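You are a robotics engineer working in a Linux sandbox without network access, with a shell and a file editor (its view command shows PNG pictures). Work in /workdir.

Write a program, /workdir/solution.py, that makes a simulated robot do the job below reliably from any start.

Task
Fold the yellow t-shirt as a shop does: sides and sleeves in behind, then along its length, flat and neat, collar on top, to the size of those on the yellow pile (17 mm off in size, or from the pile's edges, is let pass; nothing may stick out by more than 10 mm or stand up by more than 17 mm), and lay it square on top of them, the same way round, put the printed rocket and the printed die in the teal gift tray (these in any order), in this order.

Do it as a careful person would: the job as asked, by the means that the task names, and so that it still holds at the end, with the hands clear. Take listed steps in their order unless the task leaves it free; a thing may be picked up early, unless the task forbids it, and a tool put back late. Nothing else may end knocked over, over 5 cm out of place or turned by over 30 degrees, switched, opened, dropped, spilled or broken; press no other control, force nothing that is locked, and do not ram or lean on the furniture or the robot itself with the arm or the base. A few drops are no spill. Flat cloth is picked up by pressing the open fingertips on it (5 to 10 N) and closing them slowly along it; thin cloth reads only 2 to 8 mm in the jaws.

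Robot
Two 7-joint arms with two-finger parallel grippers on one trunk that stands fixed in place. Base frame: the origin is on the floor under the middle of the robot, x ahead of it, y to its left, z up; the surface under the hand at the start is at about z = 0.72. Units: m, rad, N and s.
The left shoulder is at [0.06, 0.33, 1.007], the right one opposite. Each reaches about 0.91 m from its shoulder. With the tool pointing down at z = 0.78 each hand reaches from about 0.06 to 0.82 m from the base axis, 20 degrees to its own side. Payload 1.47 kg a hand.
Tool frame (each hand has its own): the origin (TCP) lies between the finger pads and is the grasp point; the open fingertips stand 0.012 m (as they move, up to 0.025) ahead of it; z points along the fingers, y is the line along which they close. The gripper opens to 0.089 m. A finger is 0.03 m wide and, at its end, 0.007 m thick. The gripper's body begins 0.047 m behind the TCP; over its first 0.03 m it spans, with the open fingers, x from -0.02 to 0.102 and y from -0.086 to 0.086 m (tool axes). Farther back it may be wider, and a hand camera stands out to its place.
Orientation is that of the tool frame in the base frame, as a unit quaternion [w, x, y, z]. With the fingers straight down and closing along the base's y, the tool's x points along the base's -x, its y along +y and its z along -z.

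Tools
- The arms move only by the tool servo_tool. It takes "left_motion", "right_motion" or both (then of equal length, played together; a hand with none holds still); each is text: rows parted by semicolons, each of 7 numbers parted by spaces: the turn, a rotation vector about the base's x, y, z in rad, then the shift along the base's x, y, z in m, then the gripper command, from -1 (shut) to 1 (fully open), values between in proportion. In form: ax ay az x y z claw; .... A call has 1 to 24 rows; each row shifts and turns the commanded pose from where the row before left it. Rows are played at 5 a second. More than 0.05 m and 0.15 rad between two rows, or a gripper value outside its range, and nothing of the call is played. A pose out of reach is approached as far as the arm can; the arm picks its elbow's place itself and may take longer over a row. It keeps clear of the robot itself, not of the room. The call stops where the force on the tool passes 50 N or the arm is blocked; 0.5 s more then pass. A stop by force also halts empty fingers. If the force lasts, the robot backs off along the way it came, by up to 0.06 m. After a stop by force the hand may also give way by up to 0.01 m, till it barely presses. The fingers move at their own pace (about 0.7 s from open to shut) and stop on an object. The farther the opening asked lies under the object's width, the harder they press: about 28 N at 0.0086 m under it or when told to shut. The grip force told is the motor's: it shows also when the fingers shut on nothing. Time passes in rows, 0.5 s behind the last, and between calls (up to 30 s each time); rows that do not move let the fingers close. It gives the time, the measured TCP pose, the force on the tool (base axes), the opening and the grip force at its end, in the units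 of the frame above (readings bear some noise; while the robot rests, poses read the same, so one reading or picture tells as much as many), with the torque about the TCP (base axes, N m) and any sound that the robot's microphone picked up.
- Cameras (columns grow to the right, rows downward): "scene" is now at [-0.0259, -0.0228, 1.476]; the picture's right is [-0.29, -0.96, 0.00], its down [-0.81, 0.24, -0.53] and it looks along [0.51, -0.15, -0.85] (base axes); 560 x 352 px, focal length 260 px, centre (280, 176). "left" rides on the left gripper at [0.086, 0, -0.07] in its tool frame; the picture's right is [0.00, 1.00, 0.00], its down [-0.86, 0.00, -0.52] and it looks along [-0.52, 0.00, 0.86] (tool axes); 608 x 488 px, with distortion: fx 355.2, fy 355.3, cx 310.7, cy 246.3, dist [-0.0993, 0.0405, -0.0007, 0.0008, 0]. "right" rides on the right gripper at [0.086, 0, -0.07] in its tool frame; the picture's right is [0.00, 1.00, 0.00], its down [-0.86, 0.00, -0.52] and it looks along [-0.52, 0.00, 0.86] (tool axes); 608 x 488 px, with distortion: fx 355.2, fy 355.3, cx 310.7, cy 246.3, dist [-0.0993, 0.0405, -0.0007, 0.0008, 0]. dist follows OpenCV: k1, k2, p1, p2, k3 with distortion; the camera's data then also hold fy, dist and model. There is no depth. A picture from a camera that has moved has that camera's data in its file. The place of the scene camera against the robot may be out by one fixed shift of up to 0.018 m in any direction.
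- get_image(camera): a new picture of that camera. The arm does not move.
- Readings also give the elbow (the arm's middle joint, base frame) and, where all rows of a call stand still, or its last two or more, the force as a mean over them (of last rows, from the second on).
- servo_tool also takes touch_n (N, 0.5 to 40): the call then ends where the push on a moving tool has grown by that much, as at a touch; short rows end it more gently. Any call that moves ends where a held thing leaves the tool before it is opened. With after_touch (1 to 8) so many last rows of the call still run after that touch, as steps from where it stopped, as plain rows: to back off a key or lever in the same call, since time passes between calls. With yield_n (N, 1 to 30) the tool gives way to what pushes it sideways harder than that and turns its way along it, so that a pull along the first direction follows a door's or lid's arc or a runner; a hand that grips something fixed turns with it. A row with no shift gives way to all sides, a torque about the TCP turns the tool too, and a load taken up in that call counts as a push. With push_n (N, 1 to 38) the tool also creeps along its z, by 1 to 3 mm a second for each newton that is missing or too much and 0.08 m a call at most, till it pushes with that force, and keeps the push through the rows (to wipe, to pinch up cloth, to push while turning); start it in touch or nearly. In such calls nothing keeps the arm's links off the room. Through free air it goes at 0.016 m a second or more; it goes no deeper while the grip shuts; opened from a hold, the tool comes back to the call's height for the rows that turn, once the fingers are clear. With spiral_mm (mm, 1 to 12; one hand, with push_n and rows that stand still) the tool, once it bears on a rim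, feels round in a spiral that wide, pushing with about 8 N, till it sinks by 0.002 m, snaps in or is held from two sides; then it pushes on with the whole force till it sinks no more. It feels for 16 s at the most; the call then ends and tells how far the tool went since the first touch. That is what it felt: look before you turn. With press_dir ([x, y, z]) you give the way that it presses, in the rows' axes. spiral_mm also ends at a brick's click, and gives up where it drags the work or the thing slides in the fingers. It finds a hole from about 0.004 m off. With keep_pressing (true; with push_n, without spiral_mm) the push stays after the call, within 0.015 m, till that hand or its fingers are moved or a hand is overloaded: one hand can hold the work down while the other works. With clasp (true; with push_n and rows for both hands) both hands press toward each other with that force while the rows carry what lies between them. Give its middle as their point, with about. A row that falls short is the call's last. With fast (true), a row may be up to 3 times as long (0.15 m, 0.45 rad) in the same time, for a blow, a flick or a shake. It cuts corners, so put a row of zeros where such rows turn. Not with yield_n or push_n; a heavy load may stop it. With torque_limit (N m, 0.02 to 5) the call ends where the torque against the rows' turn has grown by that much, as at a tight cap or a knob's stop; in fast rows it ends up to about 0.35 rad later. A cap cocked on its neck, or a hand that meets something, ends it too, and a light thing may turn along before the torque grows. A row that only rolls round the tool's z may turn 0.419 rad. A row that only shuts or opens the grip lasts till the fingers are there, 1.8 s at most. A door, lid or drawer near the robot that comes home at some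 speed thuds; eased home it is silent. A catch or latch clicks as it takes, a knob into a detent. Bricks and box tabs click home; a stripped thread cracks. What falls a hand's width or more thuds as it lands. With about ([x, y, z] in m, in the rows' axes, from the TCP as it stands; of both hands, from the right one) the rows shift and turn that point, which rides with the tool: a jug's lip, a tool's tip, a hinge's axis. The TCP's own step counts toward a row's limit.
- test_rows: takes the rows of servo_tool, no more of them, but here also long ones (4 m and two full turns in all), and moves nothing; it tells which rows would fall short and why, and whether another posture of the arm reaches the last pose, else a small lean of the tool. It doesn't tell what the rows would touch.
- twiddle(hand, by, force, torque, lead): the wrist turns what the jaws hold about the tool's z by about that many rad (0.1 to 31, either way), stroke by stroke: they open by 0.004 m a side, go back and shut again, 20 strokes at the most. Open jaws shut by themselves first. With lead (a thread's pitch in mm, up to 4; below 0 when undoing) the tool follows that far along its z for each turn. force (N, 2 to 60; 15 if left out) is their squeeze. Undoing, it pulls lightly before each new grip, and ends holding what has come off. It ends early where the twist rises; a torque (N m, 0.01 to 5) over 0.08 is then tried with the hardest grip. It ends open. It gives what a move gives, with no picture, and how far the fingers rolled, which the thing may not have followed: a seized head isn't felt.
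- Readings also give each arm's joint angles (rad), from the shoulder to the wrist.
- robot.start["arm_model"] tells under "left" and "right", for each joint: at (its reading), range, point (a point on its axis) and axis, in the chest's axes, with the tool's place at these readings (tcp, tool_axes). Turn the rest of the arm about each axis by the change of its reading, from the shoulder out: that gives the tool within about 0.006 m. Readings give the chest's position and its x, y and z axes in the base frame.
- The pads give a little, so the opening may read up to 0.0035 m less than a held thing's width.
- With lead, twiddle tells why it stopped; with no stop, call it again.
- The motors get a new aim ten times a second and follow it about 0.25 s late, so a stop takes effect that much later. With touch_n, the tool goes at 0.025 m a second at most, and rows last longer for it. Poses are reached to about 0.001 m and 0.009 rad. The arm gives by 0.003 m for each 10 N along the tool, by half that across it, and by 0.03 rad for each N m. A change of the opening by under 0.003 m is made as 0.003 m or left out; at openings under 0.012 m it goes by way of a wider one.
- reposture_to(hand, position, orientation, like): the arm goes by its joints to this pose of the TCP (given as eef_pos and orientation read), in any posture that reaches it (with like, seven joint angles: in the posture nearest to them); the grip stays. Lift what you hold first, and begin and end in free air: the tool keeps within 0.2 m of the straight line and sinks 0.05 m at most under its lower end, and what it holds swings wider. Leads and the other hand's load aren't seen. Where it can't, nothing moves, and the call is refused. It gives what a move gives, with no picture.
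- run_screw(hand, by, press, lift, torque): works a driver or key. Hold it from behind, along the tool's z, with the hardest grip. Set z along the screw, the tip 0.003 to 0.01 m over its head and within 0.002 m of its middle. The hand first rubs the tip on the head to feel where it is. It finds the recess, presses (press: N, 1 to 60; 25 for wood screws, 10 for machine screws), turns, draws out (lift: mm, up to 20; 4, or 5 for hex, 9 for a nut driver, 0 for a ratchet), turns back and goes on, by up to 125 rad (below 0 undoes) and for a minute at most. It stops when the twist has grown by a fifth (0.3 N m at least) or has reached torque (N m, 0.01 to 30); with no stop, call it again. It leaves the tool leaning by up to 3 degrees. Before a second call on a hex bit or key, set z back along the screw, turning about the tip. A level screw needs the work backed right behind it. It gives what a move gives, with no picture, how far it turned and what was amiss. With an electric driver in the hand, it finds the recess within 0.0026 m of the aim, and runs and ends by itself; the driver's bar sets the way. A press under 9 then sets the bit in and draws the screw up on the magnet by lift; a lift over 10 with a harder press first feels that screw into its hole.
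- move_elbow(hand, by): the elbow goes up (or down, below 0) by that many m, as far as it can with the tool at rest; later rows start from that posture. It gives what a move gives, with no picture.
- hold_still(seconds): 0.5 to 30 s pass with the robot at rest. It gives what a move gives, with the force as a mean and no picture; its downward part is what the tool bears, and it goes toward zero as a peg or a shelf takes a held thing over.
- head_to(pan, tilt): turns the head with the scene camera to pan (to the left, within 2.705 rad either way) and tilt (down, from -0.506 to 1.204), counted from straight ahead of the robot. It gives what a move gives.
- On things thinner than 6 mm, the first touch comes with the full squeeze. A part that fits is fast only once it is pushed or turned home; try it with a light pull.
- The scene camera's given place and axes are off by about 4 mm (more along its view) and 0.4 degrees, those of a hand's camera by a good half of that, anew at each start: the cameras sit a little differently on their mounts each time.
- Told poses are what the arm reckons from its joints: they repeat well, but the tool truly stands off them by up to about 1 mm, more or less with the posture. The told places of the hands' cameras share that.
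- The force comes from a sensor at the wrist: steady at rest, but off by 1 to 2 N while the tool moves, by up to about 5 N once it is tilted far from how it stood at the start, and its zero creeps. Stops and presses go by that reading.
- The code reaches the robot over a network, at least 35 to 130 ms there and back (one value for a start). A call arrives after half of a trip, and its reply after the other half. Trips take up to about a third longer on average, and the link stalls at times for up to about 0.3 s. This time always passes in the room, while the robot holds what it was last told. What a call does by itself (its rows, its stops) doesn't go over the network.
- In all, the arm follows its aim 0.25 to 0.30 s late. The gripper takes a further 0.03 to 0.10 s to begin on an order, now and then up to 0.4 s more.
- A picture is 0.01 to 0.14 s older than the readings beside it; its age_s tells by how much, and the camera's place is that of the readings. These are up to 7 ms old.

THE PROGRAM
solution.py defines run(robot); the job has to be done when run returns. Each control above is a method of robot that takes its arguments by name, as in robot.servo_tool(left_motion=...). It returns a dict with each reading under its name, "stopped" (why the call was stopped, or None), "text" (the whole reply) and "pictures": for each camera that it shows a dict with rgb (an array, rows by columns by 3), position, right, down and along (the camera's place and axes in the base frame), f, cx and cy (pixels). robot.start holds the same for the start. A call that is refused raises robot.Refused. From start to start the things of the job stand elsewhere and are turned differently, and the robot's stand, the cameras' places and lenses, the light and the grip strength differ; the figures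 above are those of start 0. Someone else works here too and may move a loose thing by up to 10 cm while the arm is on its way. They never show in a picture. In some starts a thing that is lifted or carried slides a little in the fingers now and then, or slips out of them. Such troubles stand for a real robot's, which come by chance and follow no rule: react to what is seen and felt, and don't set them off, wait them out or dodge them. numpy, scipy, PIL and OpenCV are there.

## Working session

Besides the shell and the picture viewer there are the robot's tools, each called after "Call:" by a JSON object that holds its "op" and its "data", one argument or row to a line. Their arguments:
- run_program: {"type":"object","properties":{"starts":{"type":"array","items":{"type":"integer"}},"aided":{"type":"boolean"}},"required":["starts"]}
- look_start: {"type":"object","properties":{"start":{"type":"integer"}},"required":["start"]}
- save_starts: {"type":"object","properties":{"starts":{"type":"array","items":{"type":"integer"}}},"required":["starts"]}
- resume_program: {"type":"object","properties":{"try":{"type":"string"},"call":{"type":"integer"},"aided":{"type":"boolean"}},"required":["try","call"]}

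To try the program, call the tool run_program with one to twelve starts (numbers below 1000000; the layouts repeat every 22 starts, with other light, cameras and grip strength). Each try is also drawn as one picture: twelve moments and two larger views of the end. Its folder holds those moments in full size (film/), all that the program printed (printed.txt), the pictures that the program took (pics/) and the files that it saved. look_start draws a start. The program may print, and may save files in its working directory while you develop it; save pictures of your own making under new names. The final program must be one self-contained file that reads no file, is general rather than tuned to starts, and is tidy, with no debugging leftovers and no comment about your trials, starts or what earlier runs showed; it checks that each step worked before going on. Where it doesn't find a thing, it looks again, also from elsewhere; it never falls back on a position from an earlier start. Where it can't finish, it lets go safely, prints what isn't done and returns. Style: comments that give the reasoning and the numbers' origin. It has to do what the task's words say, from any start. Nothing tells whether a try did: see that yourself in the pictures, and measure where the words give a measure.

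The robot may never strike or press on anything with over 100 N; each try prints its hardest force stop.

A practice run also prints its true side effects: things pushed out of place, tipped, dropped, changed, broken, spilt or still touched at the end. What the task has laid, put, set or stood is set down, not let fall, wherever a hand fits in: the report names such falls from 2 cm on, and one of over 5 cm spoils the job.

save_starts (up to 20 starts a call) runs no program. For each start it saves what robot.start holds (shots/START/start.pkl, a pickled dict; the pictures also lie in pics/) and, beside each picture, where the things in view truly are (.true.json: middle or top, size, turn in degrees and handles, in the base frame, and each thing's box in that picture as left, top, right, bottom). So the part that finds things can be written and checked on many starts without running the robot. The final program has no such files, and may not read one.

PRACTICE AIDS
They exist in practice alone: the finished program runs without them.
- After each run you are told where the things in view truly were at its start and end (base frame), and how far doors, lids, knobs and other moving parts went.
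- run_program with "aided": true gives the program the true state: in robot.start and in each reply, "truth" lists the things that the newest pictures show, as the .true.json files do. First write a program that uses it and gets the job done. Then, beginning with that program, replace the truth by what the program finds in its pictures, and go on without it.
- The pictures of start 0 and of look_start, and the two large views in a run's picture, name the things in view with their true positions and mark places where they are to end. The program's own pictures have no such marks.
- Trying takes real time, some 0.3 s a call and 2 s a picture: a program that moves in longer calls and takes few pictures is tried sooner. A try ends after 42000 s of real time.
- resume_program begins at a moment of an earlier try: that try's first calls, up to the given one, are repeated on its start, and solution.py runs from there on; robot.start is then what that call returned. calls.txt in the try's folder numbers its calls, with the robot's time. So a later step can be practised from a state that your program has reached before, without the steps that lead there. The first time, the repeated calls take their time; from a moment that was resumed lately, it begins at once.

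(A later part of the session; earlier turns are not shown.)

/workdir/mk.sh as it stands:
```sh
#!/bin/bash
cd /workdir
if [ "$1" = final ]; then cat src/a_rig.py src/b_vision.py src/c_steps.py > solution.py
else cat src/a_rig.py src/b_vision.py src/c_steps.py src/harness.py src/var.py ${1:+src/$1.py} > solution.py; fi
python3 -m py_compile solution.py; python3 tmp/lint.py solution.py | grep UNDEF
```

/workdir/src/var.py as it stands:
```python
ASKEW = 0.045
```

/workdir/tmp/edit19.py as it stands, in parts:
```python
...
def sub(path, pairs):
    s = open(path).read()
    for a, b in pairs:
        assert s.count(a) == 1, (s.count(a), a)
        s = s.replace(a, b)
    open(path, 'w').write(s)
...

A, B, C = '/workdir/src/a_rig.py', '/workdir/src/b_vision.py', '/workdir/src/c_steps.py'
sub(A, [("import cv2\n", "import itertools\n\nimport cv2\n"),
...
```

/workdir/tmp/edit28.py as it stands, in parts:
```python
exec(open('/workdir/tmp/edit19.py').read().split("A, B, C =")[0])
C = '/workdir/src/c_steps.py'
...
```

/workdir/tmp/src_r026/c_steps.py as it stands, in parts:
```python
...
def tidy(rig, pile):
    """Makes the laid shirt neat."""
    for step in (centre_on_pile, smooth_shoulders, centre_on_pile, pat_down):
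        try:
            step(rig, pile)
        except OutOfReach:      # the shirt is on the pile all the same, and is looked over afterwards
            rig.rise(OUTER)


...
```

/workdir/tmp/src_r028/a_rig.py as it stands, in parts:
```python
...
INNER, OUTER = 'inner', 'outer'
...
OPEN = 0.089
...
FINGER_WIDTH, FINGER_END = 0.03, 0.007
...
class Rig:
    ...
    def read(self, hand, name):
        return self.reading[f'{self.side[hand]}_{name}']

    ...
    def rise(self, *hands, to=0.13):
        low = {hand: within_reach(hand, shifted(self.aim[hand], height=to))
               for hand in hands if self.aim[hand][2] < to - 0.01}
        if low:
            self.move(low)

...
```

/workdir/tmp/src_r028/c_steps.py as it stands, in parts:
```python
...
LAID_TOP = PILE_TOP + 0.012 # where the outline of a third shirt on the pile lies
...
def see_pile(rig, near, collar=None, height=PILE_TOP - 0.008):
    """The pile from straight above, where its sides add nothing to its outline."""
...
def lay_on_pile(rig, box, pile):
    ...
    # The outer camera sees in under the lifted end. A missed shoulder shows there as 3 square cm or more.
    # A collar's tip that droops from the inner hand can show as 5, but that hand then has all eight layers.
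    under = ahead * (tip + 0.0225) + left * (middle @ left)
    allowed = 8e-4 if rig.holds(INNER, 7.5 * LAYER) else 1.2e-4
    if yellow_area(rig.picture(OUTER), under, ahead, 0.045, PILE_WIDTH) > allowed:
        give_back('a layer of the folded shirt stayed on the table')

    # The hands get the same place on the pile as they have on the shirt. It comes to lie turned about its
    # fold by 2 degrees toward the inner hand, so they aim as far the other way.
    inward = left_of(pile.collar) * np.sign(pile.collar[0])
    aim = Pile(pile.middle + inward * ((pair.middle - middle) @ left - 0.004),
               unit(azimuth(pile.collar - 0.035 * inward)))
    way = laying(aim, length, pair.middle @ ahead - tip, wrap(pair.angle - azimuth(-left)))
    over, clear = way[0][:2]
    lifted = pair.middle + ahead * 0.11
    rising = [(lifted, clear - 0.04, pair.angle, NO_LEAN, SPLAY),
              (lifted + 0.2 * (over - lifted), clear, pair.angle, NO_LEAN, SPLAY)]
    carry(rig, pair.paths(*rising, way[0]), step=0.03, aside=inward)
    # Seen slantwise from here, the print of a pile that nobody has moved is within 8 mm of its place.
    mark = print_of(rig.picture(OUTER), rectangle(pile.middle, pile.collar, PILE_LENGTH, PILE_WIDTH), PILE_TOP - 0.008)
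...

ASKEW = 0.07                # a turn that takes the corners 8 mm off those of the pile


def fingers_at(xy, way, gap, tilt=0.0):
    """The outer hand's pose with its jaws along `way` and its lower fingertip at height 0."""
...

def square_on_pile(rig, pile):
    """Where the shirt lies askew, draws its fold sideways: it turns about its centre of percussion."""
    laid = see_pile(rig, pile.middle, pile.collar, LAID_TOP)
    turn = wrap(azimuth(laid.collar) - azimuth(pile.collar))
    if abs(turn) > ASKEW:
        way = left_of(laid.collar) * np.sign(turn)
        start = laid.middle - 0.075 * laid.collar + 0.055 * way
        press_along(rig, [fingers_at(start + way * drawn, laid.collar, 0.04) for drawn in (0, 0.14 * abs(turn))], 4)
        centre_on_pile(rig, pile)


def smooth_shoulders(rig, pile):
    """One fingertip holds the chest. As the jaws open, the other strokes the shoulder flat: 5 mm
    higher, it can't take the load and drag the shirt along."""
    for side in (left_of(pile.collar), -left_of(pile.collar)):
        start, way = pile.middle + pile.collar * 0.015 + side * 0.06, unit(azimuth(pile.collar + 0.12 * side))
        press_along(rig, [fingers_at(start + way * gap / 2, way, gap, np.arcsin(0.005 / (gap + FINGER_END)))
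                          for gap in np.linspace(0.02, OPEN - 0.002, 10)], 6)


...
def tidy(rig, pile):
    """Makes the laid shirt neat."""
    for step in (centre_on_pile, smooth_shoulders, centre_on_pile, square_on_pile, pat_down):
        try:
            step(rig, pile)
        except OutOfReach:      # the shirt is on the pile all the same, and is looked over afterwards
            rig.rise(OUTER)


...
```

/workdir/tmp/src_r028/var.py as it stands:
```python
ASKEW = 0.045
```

```bash
cd /workdir && sed -n 285,476p src/c_steps.py
```

```text
    def grip(hand, point):
        return Grip(hand, point - 0.02 * shirt.inward, -shirt.inward, 0.04, azimuth(shirt.axis))

    near = grip(INNER, points[INNER])
    rig.travel({OUTER: shifted(rig.parked(OUTER), (0, -0.1))})
    hover(rig, near)
    if not lies_there(rig.picture(INNER), 'yellow', shirt.outline, 0.004, points[INNER]):
        put_down(rig)
        raise Missed('the shirt does not lie where it was seen')
    pinch(rig, near)
    draw = vec(0, 0)
    while strain(OUTER, points[OUTER] + draw) > 0.01 and (points[INNER] + draw)[0] > 0.30:
        draw -= 0.005 * shirt.axis
    # The wrist leans to its own side, out from under the other forearm.
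    lean = vec(0, -np.clip((-0.04 - points[INNER][1]) * 4, 0, 0.6))
    carry(rig, {INNER: [shifted(rig.aim[INNER], draw, height=0.02, lean=lean)]}, step=0.025)

    # The far end follows only part of the way, so it is looked for anew.
    rig.travel({OUTER: camera_pose(OUTER, points[OUTER] + draw - vec(0.02, 0), 0.34, 0, 0.5)})
    outline = yellow_outline(rig.picture(OUTER), shirt.centre + draw, 0.004)
    patch = shirt.outline[np.linalg.norm(shirt.outline - points[OUTER], axis=1) < 0.11]
    shift, gap = shift_onto(patch, outline, draw)
    if gap > 0.012:
        put_down(rig)
        raise Missed('the shirt does not lie flat where it is to be pinched')
    far = grip(OUTER, points[OUTER] + shift)
    hover(rig, far)
    pinch(rig, far)


def turn_over(rig):
    """Lays the shirt on its face with the first side folded onto its back. Gives the layout, the
    middle of that fold and its way outward."""
    layout = Layout(rig)
    shirt = layout.shirt
    # Half the folded width from the middle line, and 10 to 15 mm more, which the fold's curl takes up.
    lines = {INNER: shirt.middle + 0.098, OUTER: shirt.middle + 0.105}
    line = (lines[INNER] + lines[OUTER]) / 2
    near, far = span(shirt.outline, shirt.axis, line)
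    points = {INNER: shirt.axis * (near + 0.02) + shirt.inward * lines[INNER],
              OUTER: shirt.axis * (far - 0.02) + shirt.inward * lines[OUTER]}
    across = line - shirt.outline @ shirt.inward
    hang = across.max()
    # On the folded side the hands need 0.07 to draw off.
    shape = np.stack([shirt.outline @ shirt.axis - (near + far) / 2, np.where(across > 0, across, -0.07)], 1)
    middle, along = plan_place(shape, layout.obstacles(), layout.edge, layout.collar_inner)
    away, angle = left_of(along), azimuth(along)

    take_fold_line(rig, shirt, points)
    pair = Pair(rig)
    end = middle - 0.018 * away      # the fold comes to lie that far behind the fingertips
    top = end + away * (hang + 0.036)
    carry(rig, pair.paths((pair.middle, 0.05, pair.angle, NO_LEAN, 0),
                          (pair.middle + 0.25 * (top - pair.middle) + (0, -0.03), hang, -0.6, vec(0.25, -0.1), 0),
                          (top, hang - 0.014, angle, 0.7 * away, 0)))
    # Coming down at 45 degrees lays the cloth out behind the hands, neither dragged nor heaped.
    carry(rig, pair.paths((end + 0.03 * away, 0.03, angle, NO_LEAN, 0), (end + 0.015 * away, 0.02, angle, NO_LEAN, 0),
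                          (end, 0.013, angle, NO_LEAN, 0)))
    let_go(rig, {hand: -away for hand in HANDS})
    return layout, middle, along


def fit_side(outline, along, first, last, side):
    """The near (0) or far (1) side of the cloth between two places along it: a point and its way."""
    away = left_of(along)
    s = np.linspace(first, last, 12)
    t = [span(outline, away, -at)[side] for at in s]
    slope, start = np.polyfit(s, t, 1)
    return along * s.mean() + away * (start + slope * s.mean()), unit(azimuth(along) + np.arctan(slope))


def bulge(shot, corner, along):
    """How far anything sticks out from the far side of the cloth, in the stretch before that corner."""
    middle = corner - 0.095 * along
    try:
        outline = yellow_outline(shot, middle - 0.01 * left_of(along), 0.008)
        point, way = fit_side(outline, along, middle @ along - 0.065, middle @ along + 0.065, 1)
    except Trouble:     # the folded shirt is looked over afterwards
        return 0.0
    return float(((outline[abs((outline - middle) @ along) < 0.065] - point) @ left_of(way)).max())


def arc(q, end, height, rise, lean):
    """Half a turn of a flap: from q up by `rise` and over to `end`."""
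    path = []
    for angle in np.linspace(0, PI, 9)[1:]:
        part = (1 - np.cos(angle)) / 2
        path.append(shifted(q, (end - q[:2]) * part, up=(height - q[2]) * part + rise * abs(np.sin(angle)) ** 0.8,
                            lean=q[4:6] + (lean - q[4:6]) * part))
    return path


def fold_second_side(rig, layout, middle, along):
    """Turns the far side and its sleeve over the back, by the hem's corner and the sleeve's tip."""
    outline = see_cloth(rig, middle + left_of(along) * 0.15, 0.007, 0.5, azimuth(left_of(along)))[1]
    s = outline @ along
    fold, along = fit_side(outline, along, s.min() + 0.06, s.max() - 0.06, 0)
    away = left_of(along)
    to_hem = along if layout.collar_inner else -along
    hem = span(outline, to_hem, (fold + away * 0.21) @ left_of(to_hem), 0.01)[1]
    corner = to_hem * (hem - 0.017) + away * span(outline, away, to_hem * (hem - 0.017) @ left_of(away))[1]
    tip = outline[np.argmax(outline @ away)] + 0.006 * to_hem
    # By the shirt's size, the hem's corner should be 0.25 from the fold and the sleeve's tip 0.34.
    if not (0.22 < (corner - fold) @ away < 0.28 and 0.30 < (tip - fold) @ away < 0.38):
        raise Trouble('the turned shirt does not lie flat')
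    hem_hand, sleeve_hand = (OUTER, INNER) if layout.collar_inner else (INNER, OUTER)
    # The cameras face each other: that way the last joints stay in the middle of their range.
    camera = {INNER: azimuth(along), OUTER: azimuth(-along)}
    # Short pinches, as a long one would stay turned back.
    grips = (edge_grip(hem_hand, corner, -away, 0.022, camera[hem_hand]),
             edge_grip(sleeve_hand, tip - 0.002 * away, -away, 0.024, camera[sleeve_hand]))
    hover(rig, *grips)
    pinch(rig, *grips)
    paths = {}
    # Each corner goes to its mirror image in the fold, less some slack for the curl. The hem is made the
    # narrower end, as it will lie hidden under the collar. The sleeve comes to lie on the other one, and
    # is eased toward the collar so that it doesn't pull its shoulder in.
    for hand, slack, height, aside in ((hem_hand, -0.001, 0.016, 0.001), (sleeve_hand, 0.012, 0.022, 0.009)):
        q = rig.aim[hand]
        flap = (q[:2] - fold) @ away - WIDTH - 0.003
        end = q[:2] - away * (2 * flap - slack) - to_hem * aside
        paths[hand] = arc(q, end, height, 0.55 * flap - 0.012, away * 0.3)
    carry(rig, paths)
    let_go(rig, {hand: -away for hand in HANDS})
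    return fold + away * WIDTH / 2, along


# How far the collar's tips go past the hem, which hides it. Where the hem is laid on top, the shirt is
# turned over later; that shifts the hem 22 mm toward the collar, of which the towing gives back 10.
COLLAR_PAST_HEM = {'collar on top': 0.04, 'hem on top': 0.039}
TOWING_SKEW = 0.05          # towing also turns a hem that lies on top by this angle against the half below
WIDE = 0.05                 # four layers or more spring up in the opening jaws, and narrower ones would drag them


def fold_in_length(rig, layout, middle, along):
    """Turns the inner end over onto the outer one; gives the middle of the result and its way outward."""
    collar_inner = layout.collar_inner
    outline = see_cloth(rig, middle + vec(0.01, 0), 0.008, 0.42, azimuth(left_of(along)))[1]
    s = outline @ along
    near, near_way = fit_side(outline, along, s.min() + 0.05, s.max() - 0.05, 0)
    far, far_way = fit_side(outline, along, s.min() + 0.05, s.max() - 0.05, 1)
    along = unit(azimuth(near_way + far_way))
    away = left_of(along)
    if abs((far - near) @ away - WIDTH) > 0.035:
        raise Trouble('the sides are not folded in to the width of the pile')
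    # At the shoulders the turned-in flaps end 0.03 short of the collar's tips, so the pinch goes deeper.
    depth = 0.057 if collar_inner else 0.031
    pair = take_corners(rig, outline, along, depth, {INNER: azimuth(away), OUTER: azimuth(-away)}, 4, 0.24, wanted=3.3)
    pair.half += 0.003      # a slack end would sag into a crease
    stub = pair.middle @ along - (outline @ along).min()
    # The fold comes to lie 0.05 behind where the hands are, and the finger that tows it needs 0.045
    # more. Where something stands there, all that follows is done farther out.
    room = gap_to_box(layout.small_things(), pair.middle, along, 0, 0.08)
    start = pair.middle + along * np.clip(0.095 - room, 0, 0.035)
    skew = wrap(pair.angle - azimuth(-away))

    def station(base, ahead, height, over, lean=0.0, splay=0.1, nearer=0.0, turn=0.0):
        """`over` goes from -1 to 1 as the end turns over, which mirrors the line of the hands."""
        return (base + along * ahead - away * nearer, height, azimuth(-away) - skew * over + turn,
                along * lean - away * 3 * nearer, splay)

    # Drawing the shirt inward first brings its outer end within the inner hand's reach. The raised
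    # half then hangs slack. Its upper sleeve droops and swings toward the far side; from hands that
    # pass nearer to the robot, it still lands inside.
    nearer = 0.035 if collar_inner else 0.0
    carry(rig, pair.paths(station(start, -0.01, 0.07, -1), station(start, -0.06, 0.135, -1),
                          station(start, -0.14, 0.17, -1, splay=0.15, nearer=0.2 * nearer)), step=0.035)
    goal, top = (start + along * 0.17, 0.2) if collar_inner else (start + along * 0.162, 0.192)
    carry(rig, pair.paths(station(goal, -0.25, top, 0, nearer=nearer),
                          station(goal, -0.18, top - 0.024, 0.3, nearer=nearer),
                          station(goal, -0.11, 0.1, 1, nearer=0.4 * nearer)), step=0.04)

    # Each hand's camera now sees the outer end and its own side of it.
    seen = {hand: yellow_outline(rig.picture(hand), goal - along * 0.04, 0.008) for hand in HANDS}
    end = max((outline @ along).max() for outline in seen.values())
    sides = span(seen[OUTER], away, 0.05 - end)[0], span(seen[INNER], away, 0.05 - end)[1]
    past = COLLAR_PAST_HEM['collar on top'] if collar_inner else -COLLAR_PAST_HEM['hem on top']
    turn = 0.0 if collar_inner else -TOWING_SKEW
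    goal = along * (end + past - stub) + away * np.mean(sides)
    low = [station(goal, -0.03, 0.05, 1, -0.15, turn=turn), station(goal, 0, 0.026, 1, -0.3, turn=turn)]
    if collar_inner:
        carry(rig, pair.paths(low.pop(0)), step=0.03)
        # The side itself is straight to 3 mm. A sleeve that has swung past it is lifted, drawn inward and laid
        # anew: once only, and not high, or the other sleeve falls out. The cloth lags, so the hands overshoot.
        if bulge(rig.picture(INNER), along * end + away * sides[1], along) > 0.004:
            low[:0] = [station(goal, ahead, height, 1, nearer=aside) for ahead, height, aside in
                       ((-0.07, 0.08, 0.03), (-0.11, 0.115, 0.055), (-0.065, 0.07, 0.025), (-0.03, 0.05, -0.015))]
    carry(rig, pair.paths(*low), step=0.03)
    let_go(rig, {hand: along for hand in HANDS}, min(stub + 0.006, 0.052), gap=WIDE)
    return goal - along * 0.1, along
```

```bash
cd /workdir && sed -n 500,517p src/c_steps.py; sed -n 550,723p src/c_steps.py
```

```text
    return outline, box


def gap_to_box(points, middle, axis, length, width):
    """How far the nearest of the points is outside the rectangle; below 0 inside."""
    gaps = abs((points - middle) @ np.stack([axis, left_of(axis)], 1)) - (length / 2, width / 2)
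    return float((np.linalg.norm(np.maximum(gaps, 0), axis=1) + np.minimum(gaps.max(1), 0)).min())


def misfit(hand, q):
    """By how much the pose is too far for the arm, and by how much too near."""
    distance = wrist_distance(hand, q)
    return max(0.0, distance - WRIST_FARTHEST), max(0.0, WRIST_NEAREST + 0.015 - distance)


SPLAY = 0.15                # hands a folded shirt's width apart lean out, or the one would meet the other's camera


    return sorted(found, key=lambda pair: pair[0])


def towing(hitch, heading, goal, slip, pull):
    """Places and headings of the fold's middle that turn the folded shirt like a trailer.

    A 0.18 by 0.22 plate that is pulled sideways at one end turns about a point 0.17 from that end
    (its centre of percussion). The pull is `slip` off its heading; a straight one smooths it at the end.
    """
    step = (heading - goal) / 8
    path = []
    for _ in range(8):
        hitch = hitch + unit(heading - step / 2 - slip) * 0.17 * step / np.sin(slip)
        heading -= step
        path.append((hitch, heading))
    return path + [(hitch + unit(goal) * pull, goal)]


def plan_swing(box, pile, obstacles, edge):
    """How to tow the folded shirt so that its open end faces the robot, and where the pile then goes."""
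    middle, to_fold, length, width = box
    stations = stations_for(pile, length, edge)
    behind = length / 2 - 0.02
    plans = []
    for slip in np.radians((60, 68, 76, 84)):
        for goal in np.radians((0, 12, 24)):
            for pull in np.arange(0.03, 0.17, 0.02):
                path = towing(middle + to_fold * behind, azimuth(to_fold), goal, slip, pull)
                boxes = [(hitch - unit(heading) * behind, unit(heading), length, width) for hitch, heading in path]
                crowding = sum(max(0.0, ROOM[name] - 0.015 - min(gap_to_box(outline[::3], *box) for box in boxes))
                               for name, outline in obstacles.items())
                end, ahead = boxes[-1][:2]
                cost = 20 * crowding + 0.02 * (slip + goal + pull) + strain(OUTER, path[-1][0])
                for hand, side in ((INNER, 1), (OUTER, -1)):
                    corner = end - ahead * (length / 2 - 0.05) + left_of(ahead) * 0.075 * side
                    cost += 2 * sum(misfit(hand, pose(corner, 0.01, 0, ahead * 0.1)))
                # The fingers need 0.03 more before the open end.
                taken = rectangle(end - ahead * 0.015, ahead, length + 0.03, width)
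                for extra, station in stations:
                    if gap_to_box(taken, station.middle, station.collar, pile.length, pile.width) > 0.035:
                        plans.append((cost + extra, path, station))
                        break
    if not plans:
        raise Trouble('there is no room for the pile beside the folded shirt')
    return min(plans, key=lambda plan: plan[0])[1:]


def swing_round(rig, outline, box, path):
    """Tows the folded shirt by the middle of its fold; gives where it then lies, and the way of its fold."""
    middle, to_fold, length, _ = box
    lane = middle @ left_of(to_fold)
    edge = to_fold * span(outline, to_fold, lane)[1] + left_of(to_fold) * lane
    grip = edge_grip(OUTER, edge, -to_fold, 0.03, azimuth(to_fold) - PI / 2, layers=4, tilt=0.25)
    hover(rig, grip)
    pinch(rig, grip, wanted=3.5)
    q = rig.aim[OUTER]
    carry(rig, {OUTER: [pose(hitch, 0.016, q[3] + heading - azimuth(to_fold), -0.15 * unit(heading))
                        for hitch, heading in path]}, step=0.02)
    hitch, heading = path[-1]
    let_go(rig, {OUTER: unit(heading)})
    return hitch - unit(heading) * (length / 2 - 0.02), unit(heading)


CLEAR = 0.014               # between the pile and the fingers as they come down
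EASY_PUSH = 0.02            # the cost of a push that is short and well within reach


class Push:
    """Pushing the pile at its foot with both open fingers, on one of its four sides (0: behind the
    fold, counted to the left). It goes `distance` and turns by `turn` on the way."""

    def __init__(self, pile, side, distance, turn):
        self.pile, self.side, self.distance, self.turn = pile, side, distance, turn
        self.heading = azimuth(pile.collar) + side * PI / 2
        self.half = (pile.width if side % 2 else pile.length) / 2 + 0.005       # the outline is of its rounded top
        self.inward = unit(self.heading)[1] > 0.5
        # The camera is on the side away from the shoulder, which rises when the hand leans for reach.
        # Pushing inward, it only may stand out behind if the hand leans far over the pile anyway.
        self.camera_behind = False
        start = self.pose(0, CLEAR)
        self.camera_behind = bool(start[4:6] @ unit(self.heading) < -0.2 if self.inward else
                                  unit(self.heading + turn / 2) @ (start[:2] - SHOULDER[OUTER]) < 0)

    def pile_at(self, part):
        return Pile(self.pile.middle + unit(self.heading + self.turn * part / 2) * self.distance * part,
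                    unit(azimuth(self.pile.collar) + self.turn * part), self.pile.length, self.pile.width)

    def pose(self, part, back=0.0):
        way, midway = unit(self.heading + self.turn * part), self.heading + self.turn / 2
        xy = self.pile_at(part).middle - way * (self.half + 0.014 + back)      # half a finger's width behind
        # Leading with their tips, the fingers push the lowest shirt, which is 21 mm thick, and the hand
        # stays over the shirt on top. From outside they lean less, as furniture stands by the table.
        q = pose(xy, 0.004 - (TIP_NARROW - TIP_WIDE), 0, way * (0.08 if self.inward else 0.15), OPEN)
        if self.inward and self.camera_behind:
            q[4:6] = way * min(0.08, 4 * self.distance * part - 0.45)
        q = within_reach(OUTER, q, way)
        lean = q[4:6] @ way
        q[3] = yaw_for(OUTER, xy, midway + PI * self.camera_behind) + self.turn * (part - 0.5)
        return shifted(q, way * (lean * (TIP_NARROW - TIP_WIDE) + min(0.0, lean) * (0.03 if back > 0 else 0.012)),
                       up=0.015 * abs(np.sin(lean)) + (TIP_NARROW - TIP_WIDE) * (1 - np.cos(lean)))

    def cost(self, obstacles):
        total = EASY_PUSH + 0.05 * self.distance + 0.2 * max(0.0, abs(self.turn) - 0.05 - 4 * self.distance)
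        for q in (self.pose(0, CLEAR), self.pose(1)):
            # Fingers that trail their tips push the upper shirt first.
            total += 0.3 * max(0.0, 0.05 - q[4:6] @ unit(self.heading)) + 0.1 * max(0.0, norm(q[4:6]) - 0.15)
            total += 20 * max(0.0, misfit(OUTER, q)[0] - 0.008)
            total += 20 * max(0.0, 0.008 - gap_to_box(obstacles, q[:2], unit(self.heading), 0.03, 0.11))
        gap = min(gap_to_box(obstacles, pile.middle, pile.collar, pile.length, pile.width)
                  for pile in map(self.pile_at, (0.25, 0.5, 0.75, 1)))
        return total + 20 * max(0.0, 0.02 - gap)


def next_push(pile, goal, obstacles, bounds, tolerance):
    """The first of up to three pushes, sideways, lengthwise and on sideways, that take the pile to the
    goal, or None. An error of `tolerance` weighs as much as one easy push; a hard one has to mend more."""
    turn = wrap(azimuth(goal.collar) - azimuth(pile.collar))
    plans = []
    for early in np.linspace(0, 1, 11):     # the part of the sideways way that is gone first
        lengths = vec(1, 1, 1)
        for _ in range(6):                  # each push takes the share of the turn that its length is of the whole
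            shares = (abs(lengths) + 1e-6) / (abs(lengths) + 1e-6).sum()
            angles = azimuth(pile.collar) + turn * (np.cumsum(shares) - shares / 2) + (PI / 2, 0, PI / 2)
            lengths = np.linalg.solve([np.cos(angles), np.sin(angles), (1 - early, 0, -early)],
                                      [*(goal.middle - pile.middle), 0])
        legs = [(side + 2 * (length < 0), abs(length), turn * share)
                for side, length, share in zip((1, 0, 1), lengths, shares)]
        costs, at = [], pile
        for leg in legs:
            push = Push(at, *leg)
            at = push.pile_at(1)
            costs.append(push.cost(obstacles) + 20 * np.maximum(bounds - at.middle, 0).sum())
        for made in itertools.product((False, True), repeat=3):
            left = np.where(made, 0, lengths)
            error = np.hypot(left[0] + left[2], left[1])
            plans.append((np.dot(made, costs) + EASY_PUSH * (error / tolerance) ** 2,
                          next(itertools.compress(legs, made), None)))
    leg = min(plans, key=lambda plan: plan[0])[1]
    return leg and Push(pile, *leg)


def make_push(rig, push, slack):
    """Comes down behind the pile, farther back if the fingers land on it, and pushes."""
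    for back in (CLEAR, 2 * CLEAR, 3 * CLEAR):
        start = push.pose(0, back)
        rig.travel({OUTER: start})
        rig.move({OUTER: shifted(start, up=0.06)})
        if not rig.move({OUTER: start}, step=0.03, touch_n=6):
            break
    else:
        raise Trouble('the hand finds no room behind the pile')
    rig.move({OUTER: [push.pose(0, 0.006)] + [push.pose(i / 4, -slack) for i in range(5)] + [push.pose(1, 0.015)]},
             step=0.02)


def slide_pile(rig, pile, goal, obstacles, bounds, tolerance, height=PILE_TOP - 0.008):
    """Pushes the pile to the goal, looking after each push; gives where it then stands."""
    slack = np.zeros(4)     # for each side, by how much the last push there fell short
    for _ in range(9):
        push = next_push(pile, goal, obstacles, bounds, tolerance)
        if push is None:
            break
        way = unit(push.heading + push.turn)
        try:
            make_push(rig, push, slack[push.side])
            expected = push.pile_at(1)
        except OutOfReach:      # the look that follows puts the arm in a better posture
            expected = push.pile_at(np.clip((rig.aim[OUTER] - push.pose(0))[:2] @ way / push.distance, 0, 1))
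        rig.rise(OUTER, to=0.15)
        pile = see_pile(rig, expected.middle, expected.collar, height)
        slack[push.side] += np.clip((expected.middle - pile.middle) @ way, -0.012, 0.012)
    return pile
```

```bash
cd /workdir && cat > tmp/edit29.py <<'E'
exec(open('/workdir/tmp/edit19.py').read().split("A, B, C =")[0])
C = '/workdir/src/c_steps.py'
s = open(C).read()
a, b = s.index('def square_on_pile'), s.index('def smooth_shoulders')
open(C, 'w').write(s[:a] + s[b:])
sub(C, [
('''ASKEW = 0.07                # a turn that takes the corners 8 mm off those of the pile


''', ''),
('centre_on_pile, square_on_pile, pat_down', 'centre_on_pile, pat_down'),
('''the other strokes the shoulder flat: 5 mm
    higher, it can't take the load and drag the shirt along."""''',
'''the other strokes the shoulder flat: 7 mm
    higher, it shouldn't take the load and drag the shirt along. The jaws open by their least step, 3 mm
    a row, so that the hand keeps up its press while the fingertips draw back."""'''),
('pile.middle + pile.collar * 0.015 + side * 0.06', 'pile.middle + pile.collar * 0.02 + side * 0.06'),
('np.arcsin(0.005 / (gap + FINGER_END))', 'np.arcsin(0.007 / (gap + FINGER_END))'),
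('np.linspace(0.02, OPEN - 0.002, 10)', 'np.linspace(0.028, 0.082, 17)'),
('fold by 2 degrees toward', 'fold by a degree toward'),
('pile.collar - 0.035 * inward', 'pile.collar - 0.02 * inward'),
])
E
python3 tmp/edit29.py; : > src/var.py
cat > src/exp3.py <<'E'
class _Stop(Exception): pass
def tidy(rig, pile):
    for step in (centre_on_pile, smooth_shoulders, centre_on_pile, smooth_shoulders, centre_on_pile, pat_down):
        try:
            step(rig, pile)
        except OutOfReach:
            rig.rise(OUTER)
    see_pile(rig, pile.middle, pile.collar, LAID_TOP)
    raise _Stop('experiment ends here')
E
diff tmp/src_r028/c_steps.py src/c_steps.py; ./mk.sh exp3; python3 tmp/mock.py runs/028_start288 2>&1 | tail -5; awk 'length>120' src/c_steps.py
```

```text
755c755
<     # fold by 2 degrees toward the inner hand, so they aim as far the other way.
---
>     # fold by a degree toward the inner hand, so they aim as far the other way.
758c758
<                unit(azimuth(pile.collar - 0.035 * inward)))
---
>                unit(azimuth(pile.collar - 0.02 * inward)))
776,778d775
< ASKEW = 0.07                # a turn that takes the corners 8 mm off those of the pile
< 
< 
811,821d807
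< def square_on_pile(rig, pile):
<     """Where the shirt lies askew, draws its fold sideways: it turns about its centre of percussion."""
<     laid = see_pile(rig, pile.middle, pile.collar, LAID_TOP)
<     turn = wrap(azimuth(laid.collar) - azimuth(pile.collar))
<     if abs(turn) > ASKEW:
<         way = left_of(laid.collar) * np.sign(turn)
<         start = laid.middle - 0.075 * laid.collar + 0.055 * way
<         press_along(rig, [fingers_at(start + way * drawn, laid.collar, 0.04) for drawn in (0, 0.14 * abs(turn))], 4)
<         centre_on_pile(rig, pile)
< 
< 
823,824c809,811
<     """One fingertip holds the chest. As the jaws open, the other strokes the shoulder flat: 5 mm
<     higher, it can't take the load and drag the shirt along."""
---
>     """One fingertip holds the chest. As the jaws open, the other strokes the shoulder flat: 7 mm
>     higher, it shouldn't take the load and drag the shirt along. The jaws open by their least step, 3 mm
>     a row, so that the hand keeps up its press while the fingertips draw back."""
826,828c813,815
<         start, way = pile.middle + pile.collar * 0.015 + side * 0.06, unit(azimuth(pile.collar + 0.12 * side))
<         press_along(rig, [fingers_at(start + way * gap / 2, way, gap, np.arcsin(0.005 / (gap + FINGER_END)))
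<                           for gap in np.linspace(0.02, OPEN - 0.002, 10)], 6)
---
>         start, way = pile.middle + pile.collar * 0.02 + side * 0.06, unit(azimuth(pile.collar + 0.12 * side))
>         press_along(rig, [fingers_at(start + way * gap / 2, way, gap, np.arcsin(0.007 / (gap + FINGER_END)))
>                           for gap in np.linspace(0.028, 0.082, 17)], 6)
840c827
<     for step in (centre_on_pile, smooth_shoulders, centre_on_pile, square_on_pile, pat_down):
---
>     for step in (centre_on_pile, smooth_shoulders, centre_on_pile, pat_down):
Not done: laying it on the pile, putting the rocket and the die in the tray (experiment ends here).
calls 143 time 246
```

Call:
{"op": "run_program", "data": {
  "starts": [308,309,310,313,315,317,319,320,324,325,327,328],
  "aided": true
}}

```text
start 308: the program ran to its end; ended at 304 s after 167 calls; force stops 0; side effects: od pile was pushed out of place; picture: runs/029_start308/film.png
truly, at the start (base frame, m): yellow t-shirt middle [0.594, -0.193, 0.722], its own corners (two of the hem, then the upper outer ends) [[0.35, -0.046, 0.722], [0.376, -0.378, 0.722], [0.728, -0.436, 0.723], [0.689, 0.067, 0.723]], the middle of its top edge [0.796, -0.178, 0.722], 100% lying open; printed rocket middle [0.399, 0.188, 0.751], turned -85.0 degrees; teal gift tray top [0.536, 0.112, 0.724], turned -99.0 degrees; printed die middle [0.361, 0.057, 0.734], turned -140.0 degrees; teal gift tray middle [0.536, 0.112, 0.735], turned -99.0 degrees; folded yellow t-shirt middle [0.496, -0.616, 0.751], turned -88.0 degrees; folded yellow t-shirt middle [0.506, -0.612, 0.73], turned -91.0 degrees
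truly, at the end (base frame, m): yellow t-shirt middle [0.393, -0.375, 0.772], its own corners (two of the hem, then the upper outer ends) [[0.454, -0.296, 0.773], [0.486, -0.355, 0.771], [0.413, -0.317, 0.771], [0.447, -0.414, 0.775]], the middle of its top edge [0.489, -0.318, 0.763], 28% lying open; printed rocket middle [0.399, 0.188, 0.751], turned -85.0 degrees; teal gift tray top [0.536, 0.112, 0.724], turned -99.0 degrees; printed die middle [0.361, 0.057, 0.734], turned -140.0 degrees; folded yellow t-shirt middle [0.4, -0.37, 0.751], turned -63.0 degrees; folded yellow t-shirt middle [0.408, -0.371, 0.73], turned -64.0 degrees; teal gift tray middle [0.536, 0.112, 0.735], turned -99.0 degrees
Not done: laying it on the pile, putting the rocket and the die in the tray (experiment ends here).

start 309: the program ran to its end; ended at 321 s after 169 calls; force stops 0; side effects: od pile was pushed out of place; picture: runs/029_start309/film.png
truly, at the start (base frame, m): yellow t-shirt middle [0.563, -0.206, 0.722], its own corners (two of the hem, then the upper outer ends) [[0.33, -0.041, 0.722], [0.333, -0.374, 0.722], [0.68, -0.457, 0.723], [0.676, 0.047, 0.723]], the middle of its top edge [0.766, -0.204, 0.722], 100% lying open; printed rocket middle [0.331, 0.102, 0.751], turned -175.0 degrees; teal gift tray top [0.494, 0.213, 0.724], turned -99.0 degrees; printed die middle [0.455, 0.04, 0.734], turned -179.0 degrees; teal gift tray middle [0.494, 0.213, 0.735], turned -99.0 degrees
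truly, at the end (base frame, m): yellow t-shirt middle [0.393, -0.389, 0.772], its own corners (two of the hem, then the upper outer ends) [[0.48, -0.333, 0.773], [0.486, -0.389, 0.771], [0.416, -0.332, 0.772], [0.44, -0.425, 0.776]], the middle of its top edge [0.479, -0.356, 0.767], 27% lying open; printed rocket middle [0.331, 0.102, 0.751], turned -175.0 degrees; teal gift tray top [0.494, 0.213, 0.724], turned -99.0 degrees; printed die middle [0.455, 0.04, 0.734], turned -179.0 degrees; folded yellow t-shirt middle [0.397, -0.385, 0.751], turned -70.0 degrees; teal gift tray middle [0.494, 0.213, 0.735], turned -99.0 degrees; folded yellow t-shirt middle [0.406, -0.383, 0.73], turned -71.0 degrees
Not done: laying it on the pile, putting the rocket and the die in the tray (experiment ends here).

start 310: the program ran to its end; ended at 346 s after 187 calls; force stops 0; side effects: od pile was pushed out of place; picture: runs/029_start310/film.png
truly, at the start (base frame, m): yellow t-shirt middle [0.59, 0.104, 0.722], its own corners (two of the hem, then the upper outer ends) [[0.821, -0.063, 0.722], [0.822, 0.27, 0.722], [0.476, 0.356, 0.723], [0.475, -0.148, 0.723]], the middle of its top edge [0.387, 0.104, 0.722], 100% lying open; printed rocket middle [0.675, -0.381, 0.751], turned -133.0 degrees; teal gift tray top [0.494, -0.249, 0.724], turned 72.0 degrees; printed die middle [0.7, -0.171, 0.734], turned 22.0 degrees; teal gift tray middle [0.494, -0.249, 0.735], turned 72.0 degrees
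truly, at the end (base frame, m): yellow t-shirt middle [0.464, 0.301, 0.772], its own corners (two of the hem, then the upper outer ends) [[0.376, 0.285, 0.77], [0.382, 0.331, 0.771], [0.418, 0.287, 0.767], [0.432, 0.36, 0.775]], the middle of its top edge [0.35, 0.32, 0.763], 29% lying open; printed rocket middle [0.675, -0.381, 0.751], turned -133.0 degrees; teal gift tray top [0.494, -0.249, 0.724], turned 72.0 degrees; printed die middle [0.7, -0.171, 0.734], turned 22.0 degrees; teal gift tray middle [0.494, -0.249, 0.735], turned 72.0 degrees; folded yellow t-shirt middle [0.456, 0.314, 0.73], turned 81.0 degrees
Not done: laying it on the pile, putting the rocket and the die in the tray (experiment ends here).

start 313: the program ran to its end; ended at 304 s after 165 calls; force stops 0; side effects: od pile was pushed out of place; picture: runs/029_start313/film.png
truly, at the start (base frame, m): yellow t-shirt middle [0.537, -0.181, 0.722], its own corners (two of the hem, then the upper outer ends) [[0.291, -0.037, 0.722], [0.322, -0.369, 0.722], [0.675, -0.422, 0.723], [0.628, 0.081, 0.723]], the middle of its top edge [0.739, -0.162, 0.722], 100% lying open; printed rocket middle [0.473, 0.209, 0.751], turned -41.0 degrees; teal gift tray top [0.662, 0.137, 0.724], turned -101.0 degrees; printed die middle [0.307, 0.114, 0.734], turned 125.0 degrees; teal gift tray middle [0.662, 0.137, 0.735], turned -101.0 degrees; folded yellow t-shirt middle [0.429, -0.582, 0.751], turned -99.0 degrees
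truly, at the end (base frame, m): yellow t-shirt middle [0.404, -0.381, 0.772], its own corners (two of the hem, then the upper outer ends) [[0.491, -0.325, 0.776], [0.511, -0.378, 0.772], [0.422, -0.323, 0.771], [0.45, -0.423, 0.775]], the middle of its top edge [0.503, -0.344, 0.768], 27% lying open; printed rocket middle [0.473, 0.209, 0.751], turned -41.0 degrees; teal gift tray top [0.662, 0.137, 0.724], turned -101.0 degrees; printed die middle [0.307, 0.114, 0.734], turned 125.0 degrees; folded yellow t-shirt middle [0.411, -0.38, 0.751], turned -70.0 degrees; folded yellow t-shirt middle [0.42, -0.378, 0.73], turned -71.0 degrees; teal gift tray middle [0.662, 0.137, 0.735], turned -101.0 degrees
Not done: laying it on the pile, putting the rocket and the die in the tray (experiment ends here).

start 315: the program ran to its end; ended at 355 s after 191 calls; force stops 0; side effects: od pile was pushed out of place; picture: runs/029_start315/film.png
truly, at the start (base frame, m): yellow t-shirt middle [0.626, -0.239, 0.722], its own corners (two of the hem, then the upper outer ends) [[0.401, -0.064, 0.722], [0.389, -0.397, 0.722], [0.731, -0.495, 0.723], [0.75, 0.009, 0.723]], the middle of its top edge [0.829, -0.247, 0.722], 100% lying open; printed rocket middle [0.43, 0.232, 0.751], turned -167.0 degrees; teal gift tray top [0.566, 0.166, 0.724], turned -90.0 degrees; printed die middle [0.397, 0.003, 0.734], turned 22.0 degrees; teal gift tray middle [0.566, 0.166, 0.735], turned -90.0 degrees
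truly, at the end (base frame, m): yellow t-shirt middle [0.422, -0.401, 0.772], its own corners (two of the hem, then the upper outer ends) [[0.49, -0.327, 0.771], [0.511, -0.392, 0.768], [0.447, -0.333, 0.773], [0.476, -0.449, 0.775]], the middle of its top edge [0.522, -0.338, 0.763], 28% lying open; printed rocket middle [0.43, 0.232, 0.751], turned -167.0 degrees; teal gift tray top [0.566, 0.166, 0.724], turned -90.0 degrees; printed die middle [0.397, 0.003, 0.734], turned 22.0 degrees; folded yellow t-shirt middle [0.437, -0.392, 0.751], turned -62.0 degrees; folded yellow t-shirt middle [0.443, -0.394, 0.73], turned -63.0 degrees; teal gift tray middle [0.566, 0.166, 0.735], turned -90.0 degrees
Not done: laying it on the pile, putting the rocket and the die in the tray (experiment ends here).

start 317: the program ran to its end; ended at 341 s after 178 calls; force stops 0; side effects: od pile was pushed out of place; picture: runs/029_start317/film.png
truly, at the start (base frame, m): yellow t-shirt middle [0.574, 0.241, 0.722], its own corners (two of the hem, then the upper outer ends) [[0.795, 0.062, 0.722], [0.815, 0.394, 0.722], [0.474, 0.5, 0.723], [0.445, -0.004, 0.723]], the middle of its top edge [0.371, 0.253, 0.722], 100% lying open; printed rocket middle [0.618, 0.003, 0.751], turned -72.0 degrees; teal gift tray top [0.504, -0.152, 0.724], turned 108.0 degrees; printed die middle [0.676, -0.121, 0.734], turned -53.0 degrees; teal gift tray middle [0.504, -0.152, 0.735], turned 108.0 degrees
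truly, at the end (base frame, m): yellow t-shirt middle [0.441, 0.382, 0.772], its own corners (two of the hem, then the upper outer ends) [[0.345, 0.387, 0.776], [0.381, 0.439, 0.771], [0.399, 0.457, 0.772], [0.434, 0.419, 0.785]], the middle of its top edge [0.337, 0.409, 0.763], 29% lying open; printed rocket middle [0.618, 0.003, 0.751], turned -72.0 degrees; teal gift tray top [0.504, -0.152, 0.724], turned 108.0 degrees; printed die middle [0.676, -0.121, 0.734], turned -53.0 degrees; folded yellow t-shirt middle [0.424, 0.386, 0.751], turned 68.0 degrees; folded yellow t-shirt middle [0.422, 0.39, 0.73], turned 67.0 degrees; teal gift tray middle [0.504, -0.152, 0.735], turned 108.0 degrees
Not done: laying it on the pile, putting the rocket and the die in the tray (experiment ends here).

start 319: the program ran to its end; ended at 311 s after 172 calls; force stops 0; side effects: od pile was pushed out of place; picture: runs/029_start319/film.png
truly, at the start (base frame, m): yellow t-shirt middle [0.546, -0.2, 0.722], its own corners (two of the hem, then the upper outer ends) [[0.315, -0.033, 0.722], [0.315, -0.366, 0.722], [0.661, -0.452, 0.723], [0.661, 0.053, 0.723]], the middle of its top edge [0.749, -0.2, 0.722], 100% lying open; printed rocket middle [0.312, 0.064, 0.751], turned -137.0 degrees; teal gift tray top [0.603, 0.189, 0.724], turned -111.0 degrees; printed die middle [0.424, 0.038, 0.734], turned 105.0 degrees; teal gift tray middle [0.603, 0.189, 0.735], turned -111.0 degrees
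truly, at the end (base frame, m): yellow t-shirt middle [0.392, -0.387, 0.772], its own corners (two of the hem, then the upper outer ends) [[0.477, -0.328, 0.77], [0.491, -0.376, 0.774], [0.403, -0.326, 0.771], [0.432, -0.427, 0.775]], the middle of its top edge [0.494, -0.353, 0.773], 27% lying open; printed rocket middle [0.312, 0.064, 0.751], turned -137.0 degrees; teal gift tray top [0.603, 0.189, 0.724], turned -111.0 degrees; printed die middle [0.424, 0.038, 0.734], turned 105.0 degrees; folded yellow t-shirt middle [0.398, -0.383, 0.751], turned -70.0 degrees; folded yellow t-shirt middle [0.406, -0.381, 0.73], turned -71.0 degrees; teal gift tray middle [0.603, 0.189, 0.735], turned -111.0 degrees
Not done: laying it on the pile, putting the rocket and the die in the tray (experiment ends here).

start 320: the program ran to its end; ended at 333 s after 171 calls; force stops 0; side effects: od pile was pushed out of place; picture: runs/029_start320/film.png
truly, at the start (base frame, m): yellow t-shirt middle [0.56, -0.203, 0.722], its own corners (two of the hem, then the upper outer ends) [[0.328, -0.038, 0.722], [0.33, -0.37, 0.722], [0.676, -0.454, 0.723], [0.673, 0.05, 0.723]], the middle of its top edge [0.763, -0.202, 0.722], 100% lying open; printed rocket middle [0.335, 0.222, 0.751], turned -73.0 degrees; teal gift tray top [0.562, 0.192, 0.724], turned -11.0 degrees; printed die middle [0.322, 0.041, 0.734], turned -133.0 degrees; teal gift tray middle [0.562, 0.192, 0.735], turned -11.0 degrees
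truly, at the end (base frame, m): yellow t-shirt middle [0.389, -0.388, 0.772], its own corners (two of the hem, then the upper outer ends) [[0.472, -0.336, 0.772], [0.486, -0.375, 0.771], [0.398, -0.319, 0.771], [0.435, -0.431, 0.775]], the middle of its top edge [0.482, -0.358, 0.771], 26% lying open; printed rocket middle [0.335, 0.222, 0.751], turned -73.0 degrees; teal gift tray top [0.562, 0.192, 0.724], turned -11.0 degrees; printed die middle [0.322, 0.041, 0.734], turned -133.0 degrees; folded yellow t-shirt middle [0.4, -0.384, 0.751], turned -70.0 degrees; folded yellow t-shirt middle [0.408, -0.382, 0.73], turned -71.0 degrees; teal gift tray middle [0.562, 0.192, 0.735], turned -11.0 degrees
Not done: laying it on the pile, putting the rocket and the die in the tray (experiment ends here).

start 324: the program ran to its end; ended at 330 s after 182 calls; force stops 0; side effects: od pile was pushed out of place; picture: runs/029_start324/film.png
truly, at the start (base frame, m): yellow t-shirt middle [0.679, 0.131, 0.722], its own corners (two of the hem, then the upper outer ends) [[0.914, -0.031, 0.722], [0.907, 0.302, 0.722], [0.559, 0.381, 0.723], [0.569, -0.124, 0.723]], the middle of its top edge [0.476, 0.127, 0.722], 100% lying open; printed rocket middle [0.711, -0.183, 0.751], turned 158.0 degrees; teal gift tray top [0.588, -0.238, 0.724], turned 94.0 degrees; printed die middle [0.744, -0.108, 0.734], turned -54.0 degrees; teal gift tray middle [0.588, -0.238, 0.735], turned 94.0 degrees; folded yellow t-shirt middle [0.634, 0.563, 0.751], turned 69.0 degrees; folded yellow t-shirt middle [0.625, 0.559, 0.73], turned 66.0 degrees
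truly, at the end (base frame, m): yellow t-shirt middle [0.469, 0.313, 0.772], its own corners (two of the hem, then the upper outer ends) [[0.39, 0.335, 0.77], [0.4, 0.388, 0.77], [0.446, 0.347, 0.767], [0.476, 0.322, 0.784]], the middle of its top edge [0.366, 0.335, 0.763], 28% lying open; printed rocket middle [0.711, -0.183, 0.751], turned 158.0 degrees; teal gift tray top [0.588, -0.238, 0.724], turned 94.0 degrees; printed die middle [0.744, -0.108, 0.734], turned -54.0 degrees; folded yellow t-shirt middle [0.458, 0.315, 0.751], turned 73.0 degrees; folded yellow t-shirt middle [0.454, 0.32, 0.73], turned 71.0 degrees; teal gift tray middle [0.588, -0.238, 0.735], turned 94.0 degrees
Not done: laying it on the pile, putting the rocket and the die in the tray (experiment ends here).

start 325: the program ran to its end; ended at 358 s after 185 calls; force stops 0; side effects: od pile was pushed out of place; picture: runs/029_start325/film.png
truly, at the start (base frame, m): yellow t-shirt middle [0.628, 0.297, 0.722], its own corners (two of the hem, then the upper outer ends) [[0.869, 0.145, 0.722], [0.849, 0.478, 0.722], [0.498, 0.542, 0.723], [0.529, 0.039, 0.723]], the middle of its top edge [0.425, 0.285, 0.722], 100% lying open; printed rocket middle [0.67, -0.055, 0.751], turned -35.0 degrees; teal gift tray top [0.445, -0.041, 0.724], turned 78.0 degrees; printed die middle [0.714, 0.015, 0.734], turned 31.0 degrees; teal gift tray middle [0.445, -0.041, 0.735], turned 78.0 degrees
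truly, at the end (base frame, m): yellow t-shirt middle [0.418, 0.385, 0.772], its own corners (two of the hem, then the upper outer ends) [[0.332, 0.395, 0.768], [0.354, 0.441, 0.772], [0.377, 0.366, 0.772], [0.416, 0.44, 0.776]], the middle of its top edge [0.318, 0.43, 0.764], 28% lying open; printed rocket middle [0.67, -0.055, 0.751], turned -35.0 degrees; teal gift tray top [0.445, -0.041, 0.724], turned 78.0 degrees; printed die middle [0.714, 0.015, 0.734], turned 31.0 degrees; folded yellow t-shirt middle [0.41, 0.396, 0.751], turned 65.0 degrees; folded yellow t-shirt middle [0.406, 0.395, 0.73], turned 65.0 degrees; teal gift tray middle [0.445, -0.041, 0.735], turned 78.0 degrees
Not done: laying it on the pile, putting the rocket and the die in the tray (experiment ends here).

start 327: the program ran to its end; ended at 306 s after 166 calls; force stops 0; side effects: od pile was pushed out of place; picture: runs/029_start327/film.png
truly, at the start (base frame, m): yellow t-shirt middle [0.55, -0.247, 0.722], its own corners (two of the hem, then the upper outer ends) [[0.319, -0.08, 0.722], [0.318, -0.413, 0.722], [0.665, -0.499, 0.723], [0.665, 0.005, 0.723]], the middle of its top edge [0.753, -0.247, 0.722], 100% lying open; printed rocket middle [0.404, 0.224, 0.751], turned -169.0 degrees; teal gift tray top [0.703, 0.107, 0.724], turned -124.0 degrees; printed die middle [0.571, 0.123, 0.734], turned 48.0 degrees; teal gift tray middle [0.703, 0.107, 0.735], turned -124.0 degrees
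truly, at the end (base frame, m): yellow t-shirt middle [0.423, -0.374, 0.772], its own corners (two of the hem, then the upper outer ends) [[0.496, -0.296, 0.777], [0.511, -0.347, 0.774], [0.432, -0.312, 0.772], [0.475, -0.412, 0.776]], the middle of its top edge [0.509, -0.322, 0.782], 26% lying open; printed rocket middle [0.404, 0.224, 0.751], turned -169.0 degrees; teal gift tray top [0.703, 0.107, 0.724], turned -124.0 degrees; printed die middle [0.571, 0.123, 0.734], turned 48.0 degrees; folded yellow t-shirt middle [0.43, -0.374, 0.751], turned -63.0 degrees; folded yellow t-shirt middle [0.44, -0.374, 0.73], turned -64.0 degrees; teal gift tray middle [0.703, 0.107, 0.735], turned -124.0 degrees
Not done: laying it on the pile, putting the rocket and the die in the tray (experiment ends here).

start 328: the program ran to its end; ended at 315 s after 172 calls; force stops 0; side effects: od pile was pushed out of place; picture: runs/029_start328/film.png
truly, at the start (base frame, m): yellow t-shirt middle [0.628, 0.146, 0.722], its own corners (two of the hem, then the upper outer ends) [[0.853, -0.028, 0.722], [0.865, 0.304, 0.722], [0.522, 0.402, 0.723], [0.504, -0.102, 0.723]], the middle of its top edge [0.425, 0.153, 0.722], 100% lying open; printed rocket middle [0.699, -0.322, 0.751], turned -139.0 degrees; teal gift tray top [0.502, -0.225, 0.724], turned 81.0 degrees; printed die middle [0.756, -0.187, 0.734], turned -45.0 degrees; teal gift tray middle [0.502, -0.225, 0.735], turned 81.0 degrees
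truly, at the end (base frame, m): yellow t-shirt middle [0.468, 0.294, 0.772], its own corners (two of the hem, then the upper outer ends) [[0.383, 0.287, 0.77], [0.384, 0.337, 0.771], [0.432, 0.261, 0.77], [0.437, 0.354, 0.775]], the middle of its top edge [0.352, 0.322, 0.764], 28% lying open; printed rocket middle [0.699, -0.322, 0.751], turned -139.0 degrees; teal gift tray top [0.502, -0.225, 0.724], turned 81.0 degrees; printed die middle [0.756, -0.187, 0.734], turned -45.0 degrees; folded yellow t-shirt middle [0.454, 0.293, 0.751], turned 80.0 degrees; teal gift tray middle [0.502, -0.225, 0.735], turned 81.0 degrees; folded yellow t-shirt middle [0.452, 0.301, 0.73], turned 79.0 degrees
Not done: laying it on the pile, putting the rocket and the die in the tray (experiment ends here).
```

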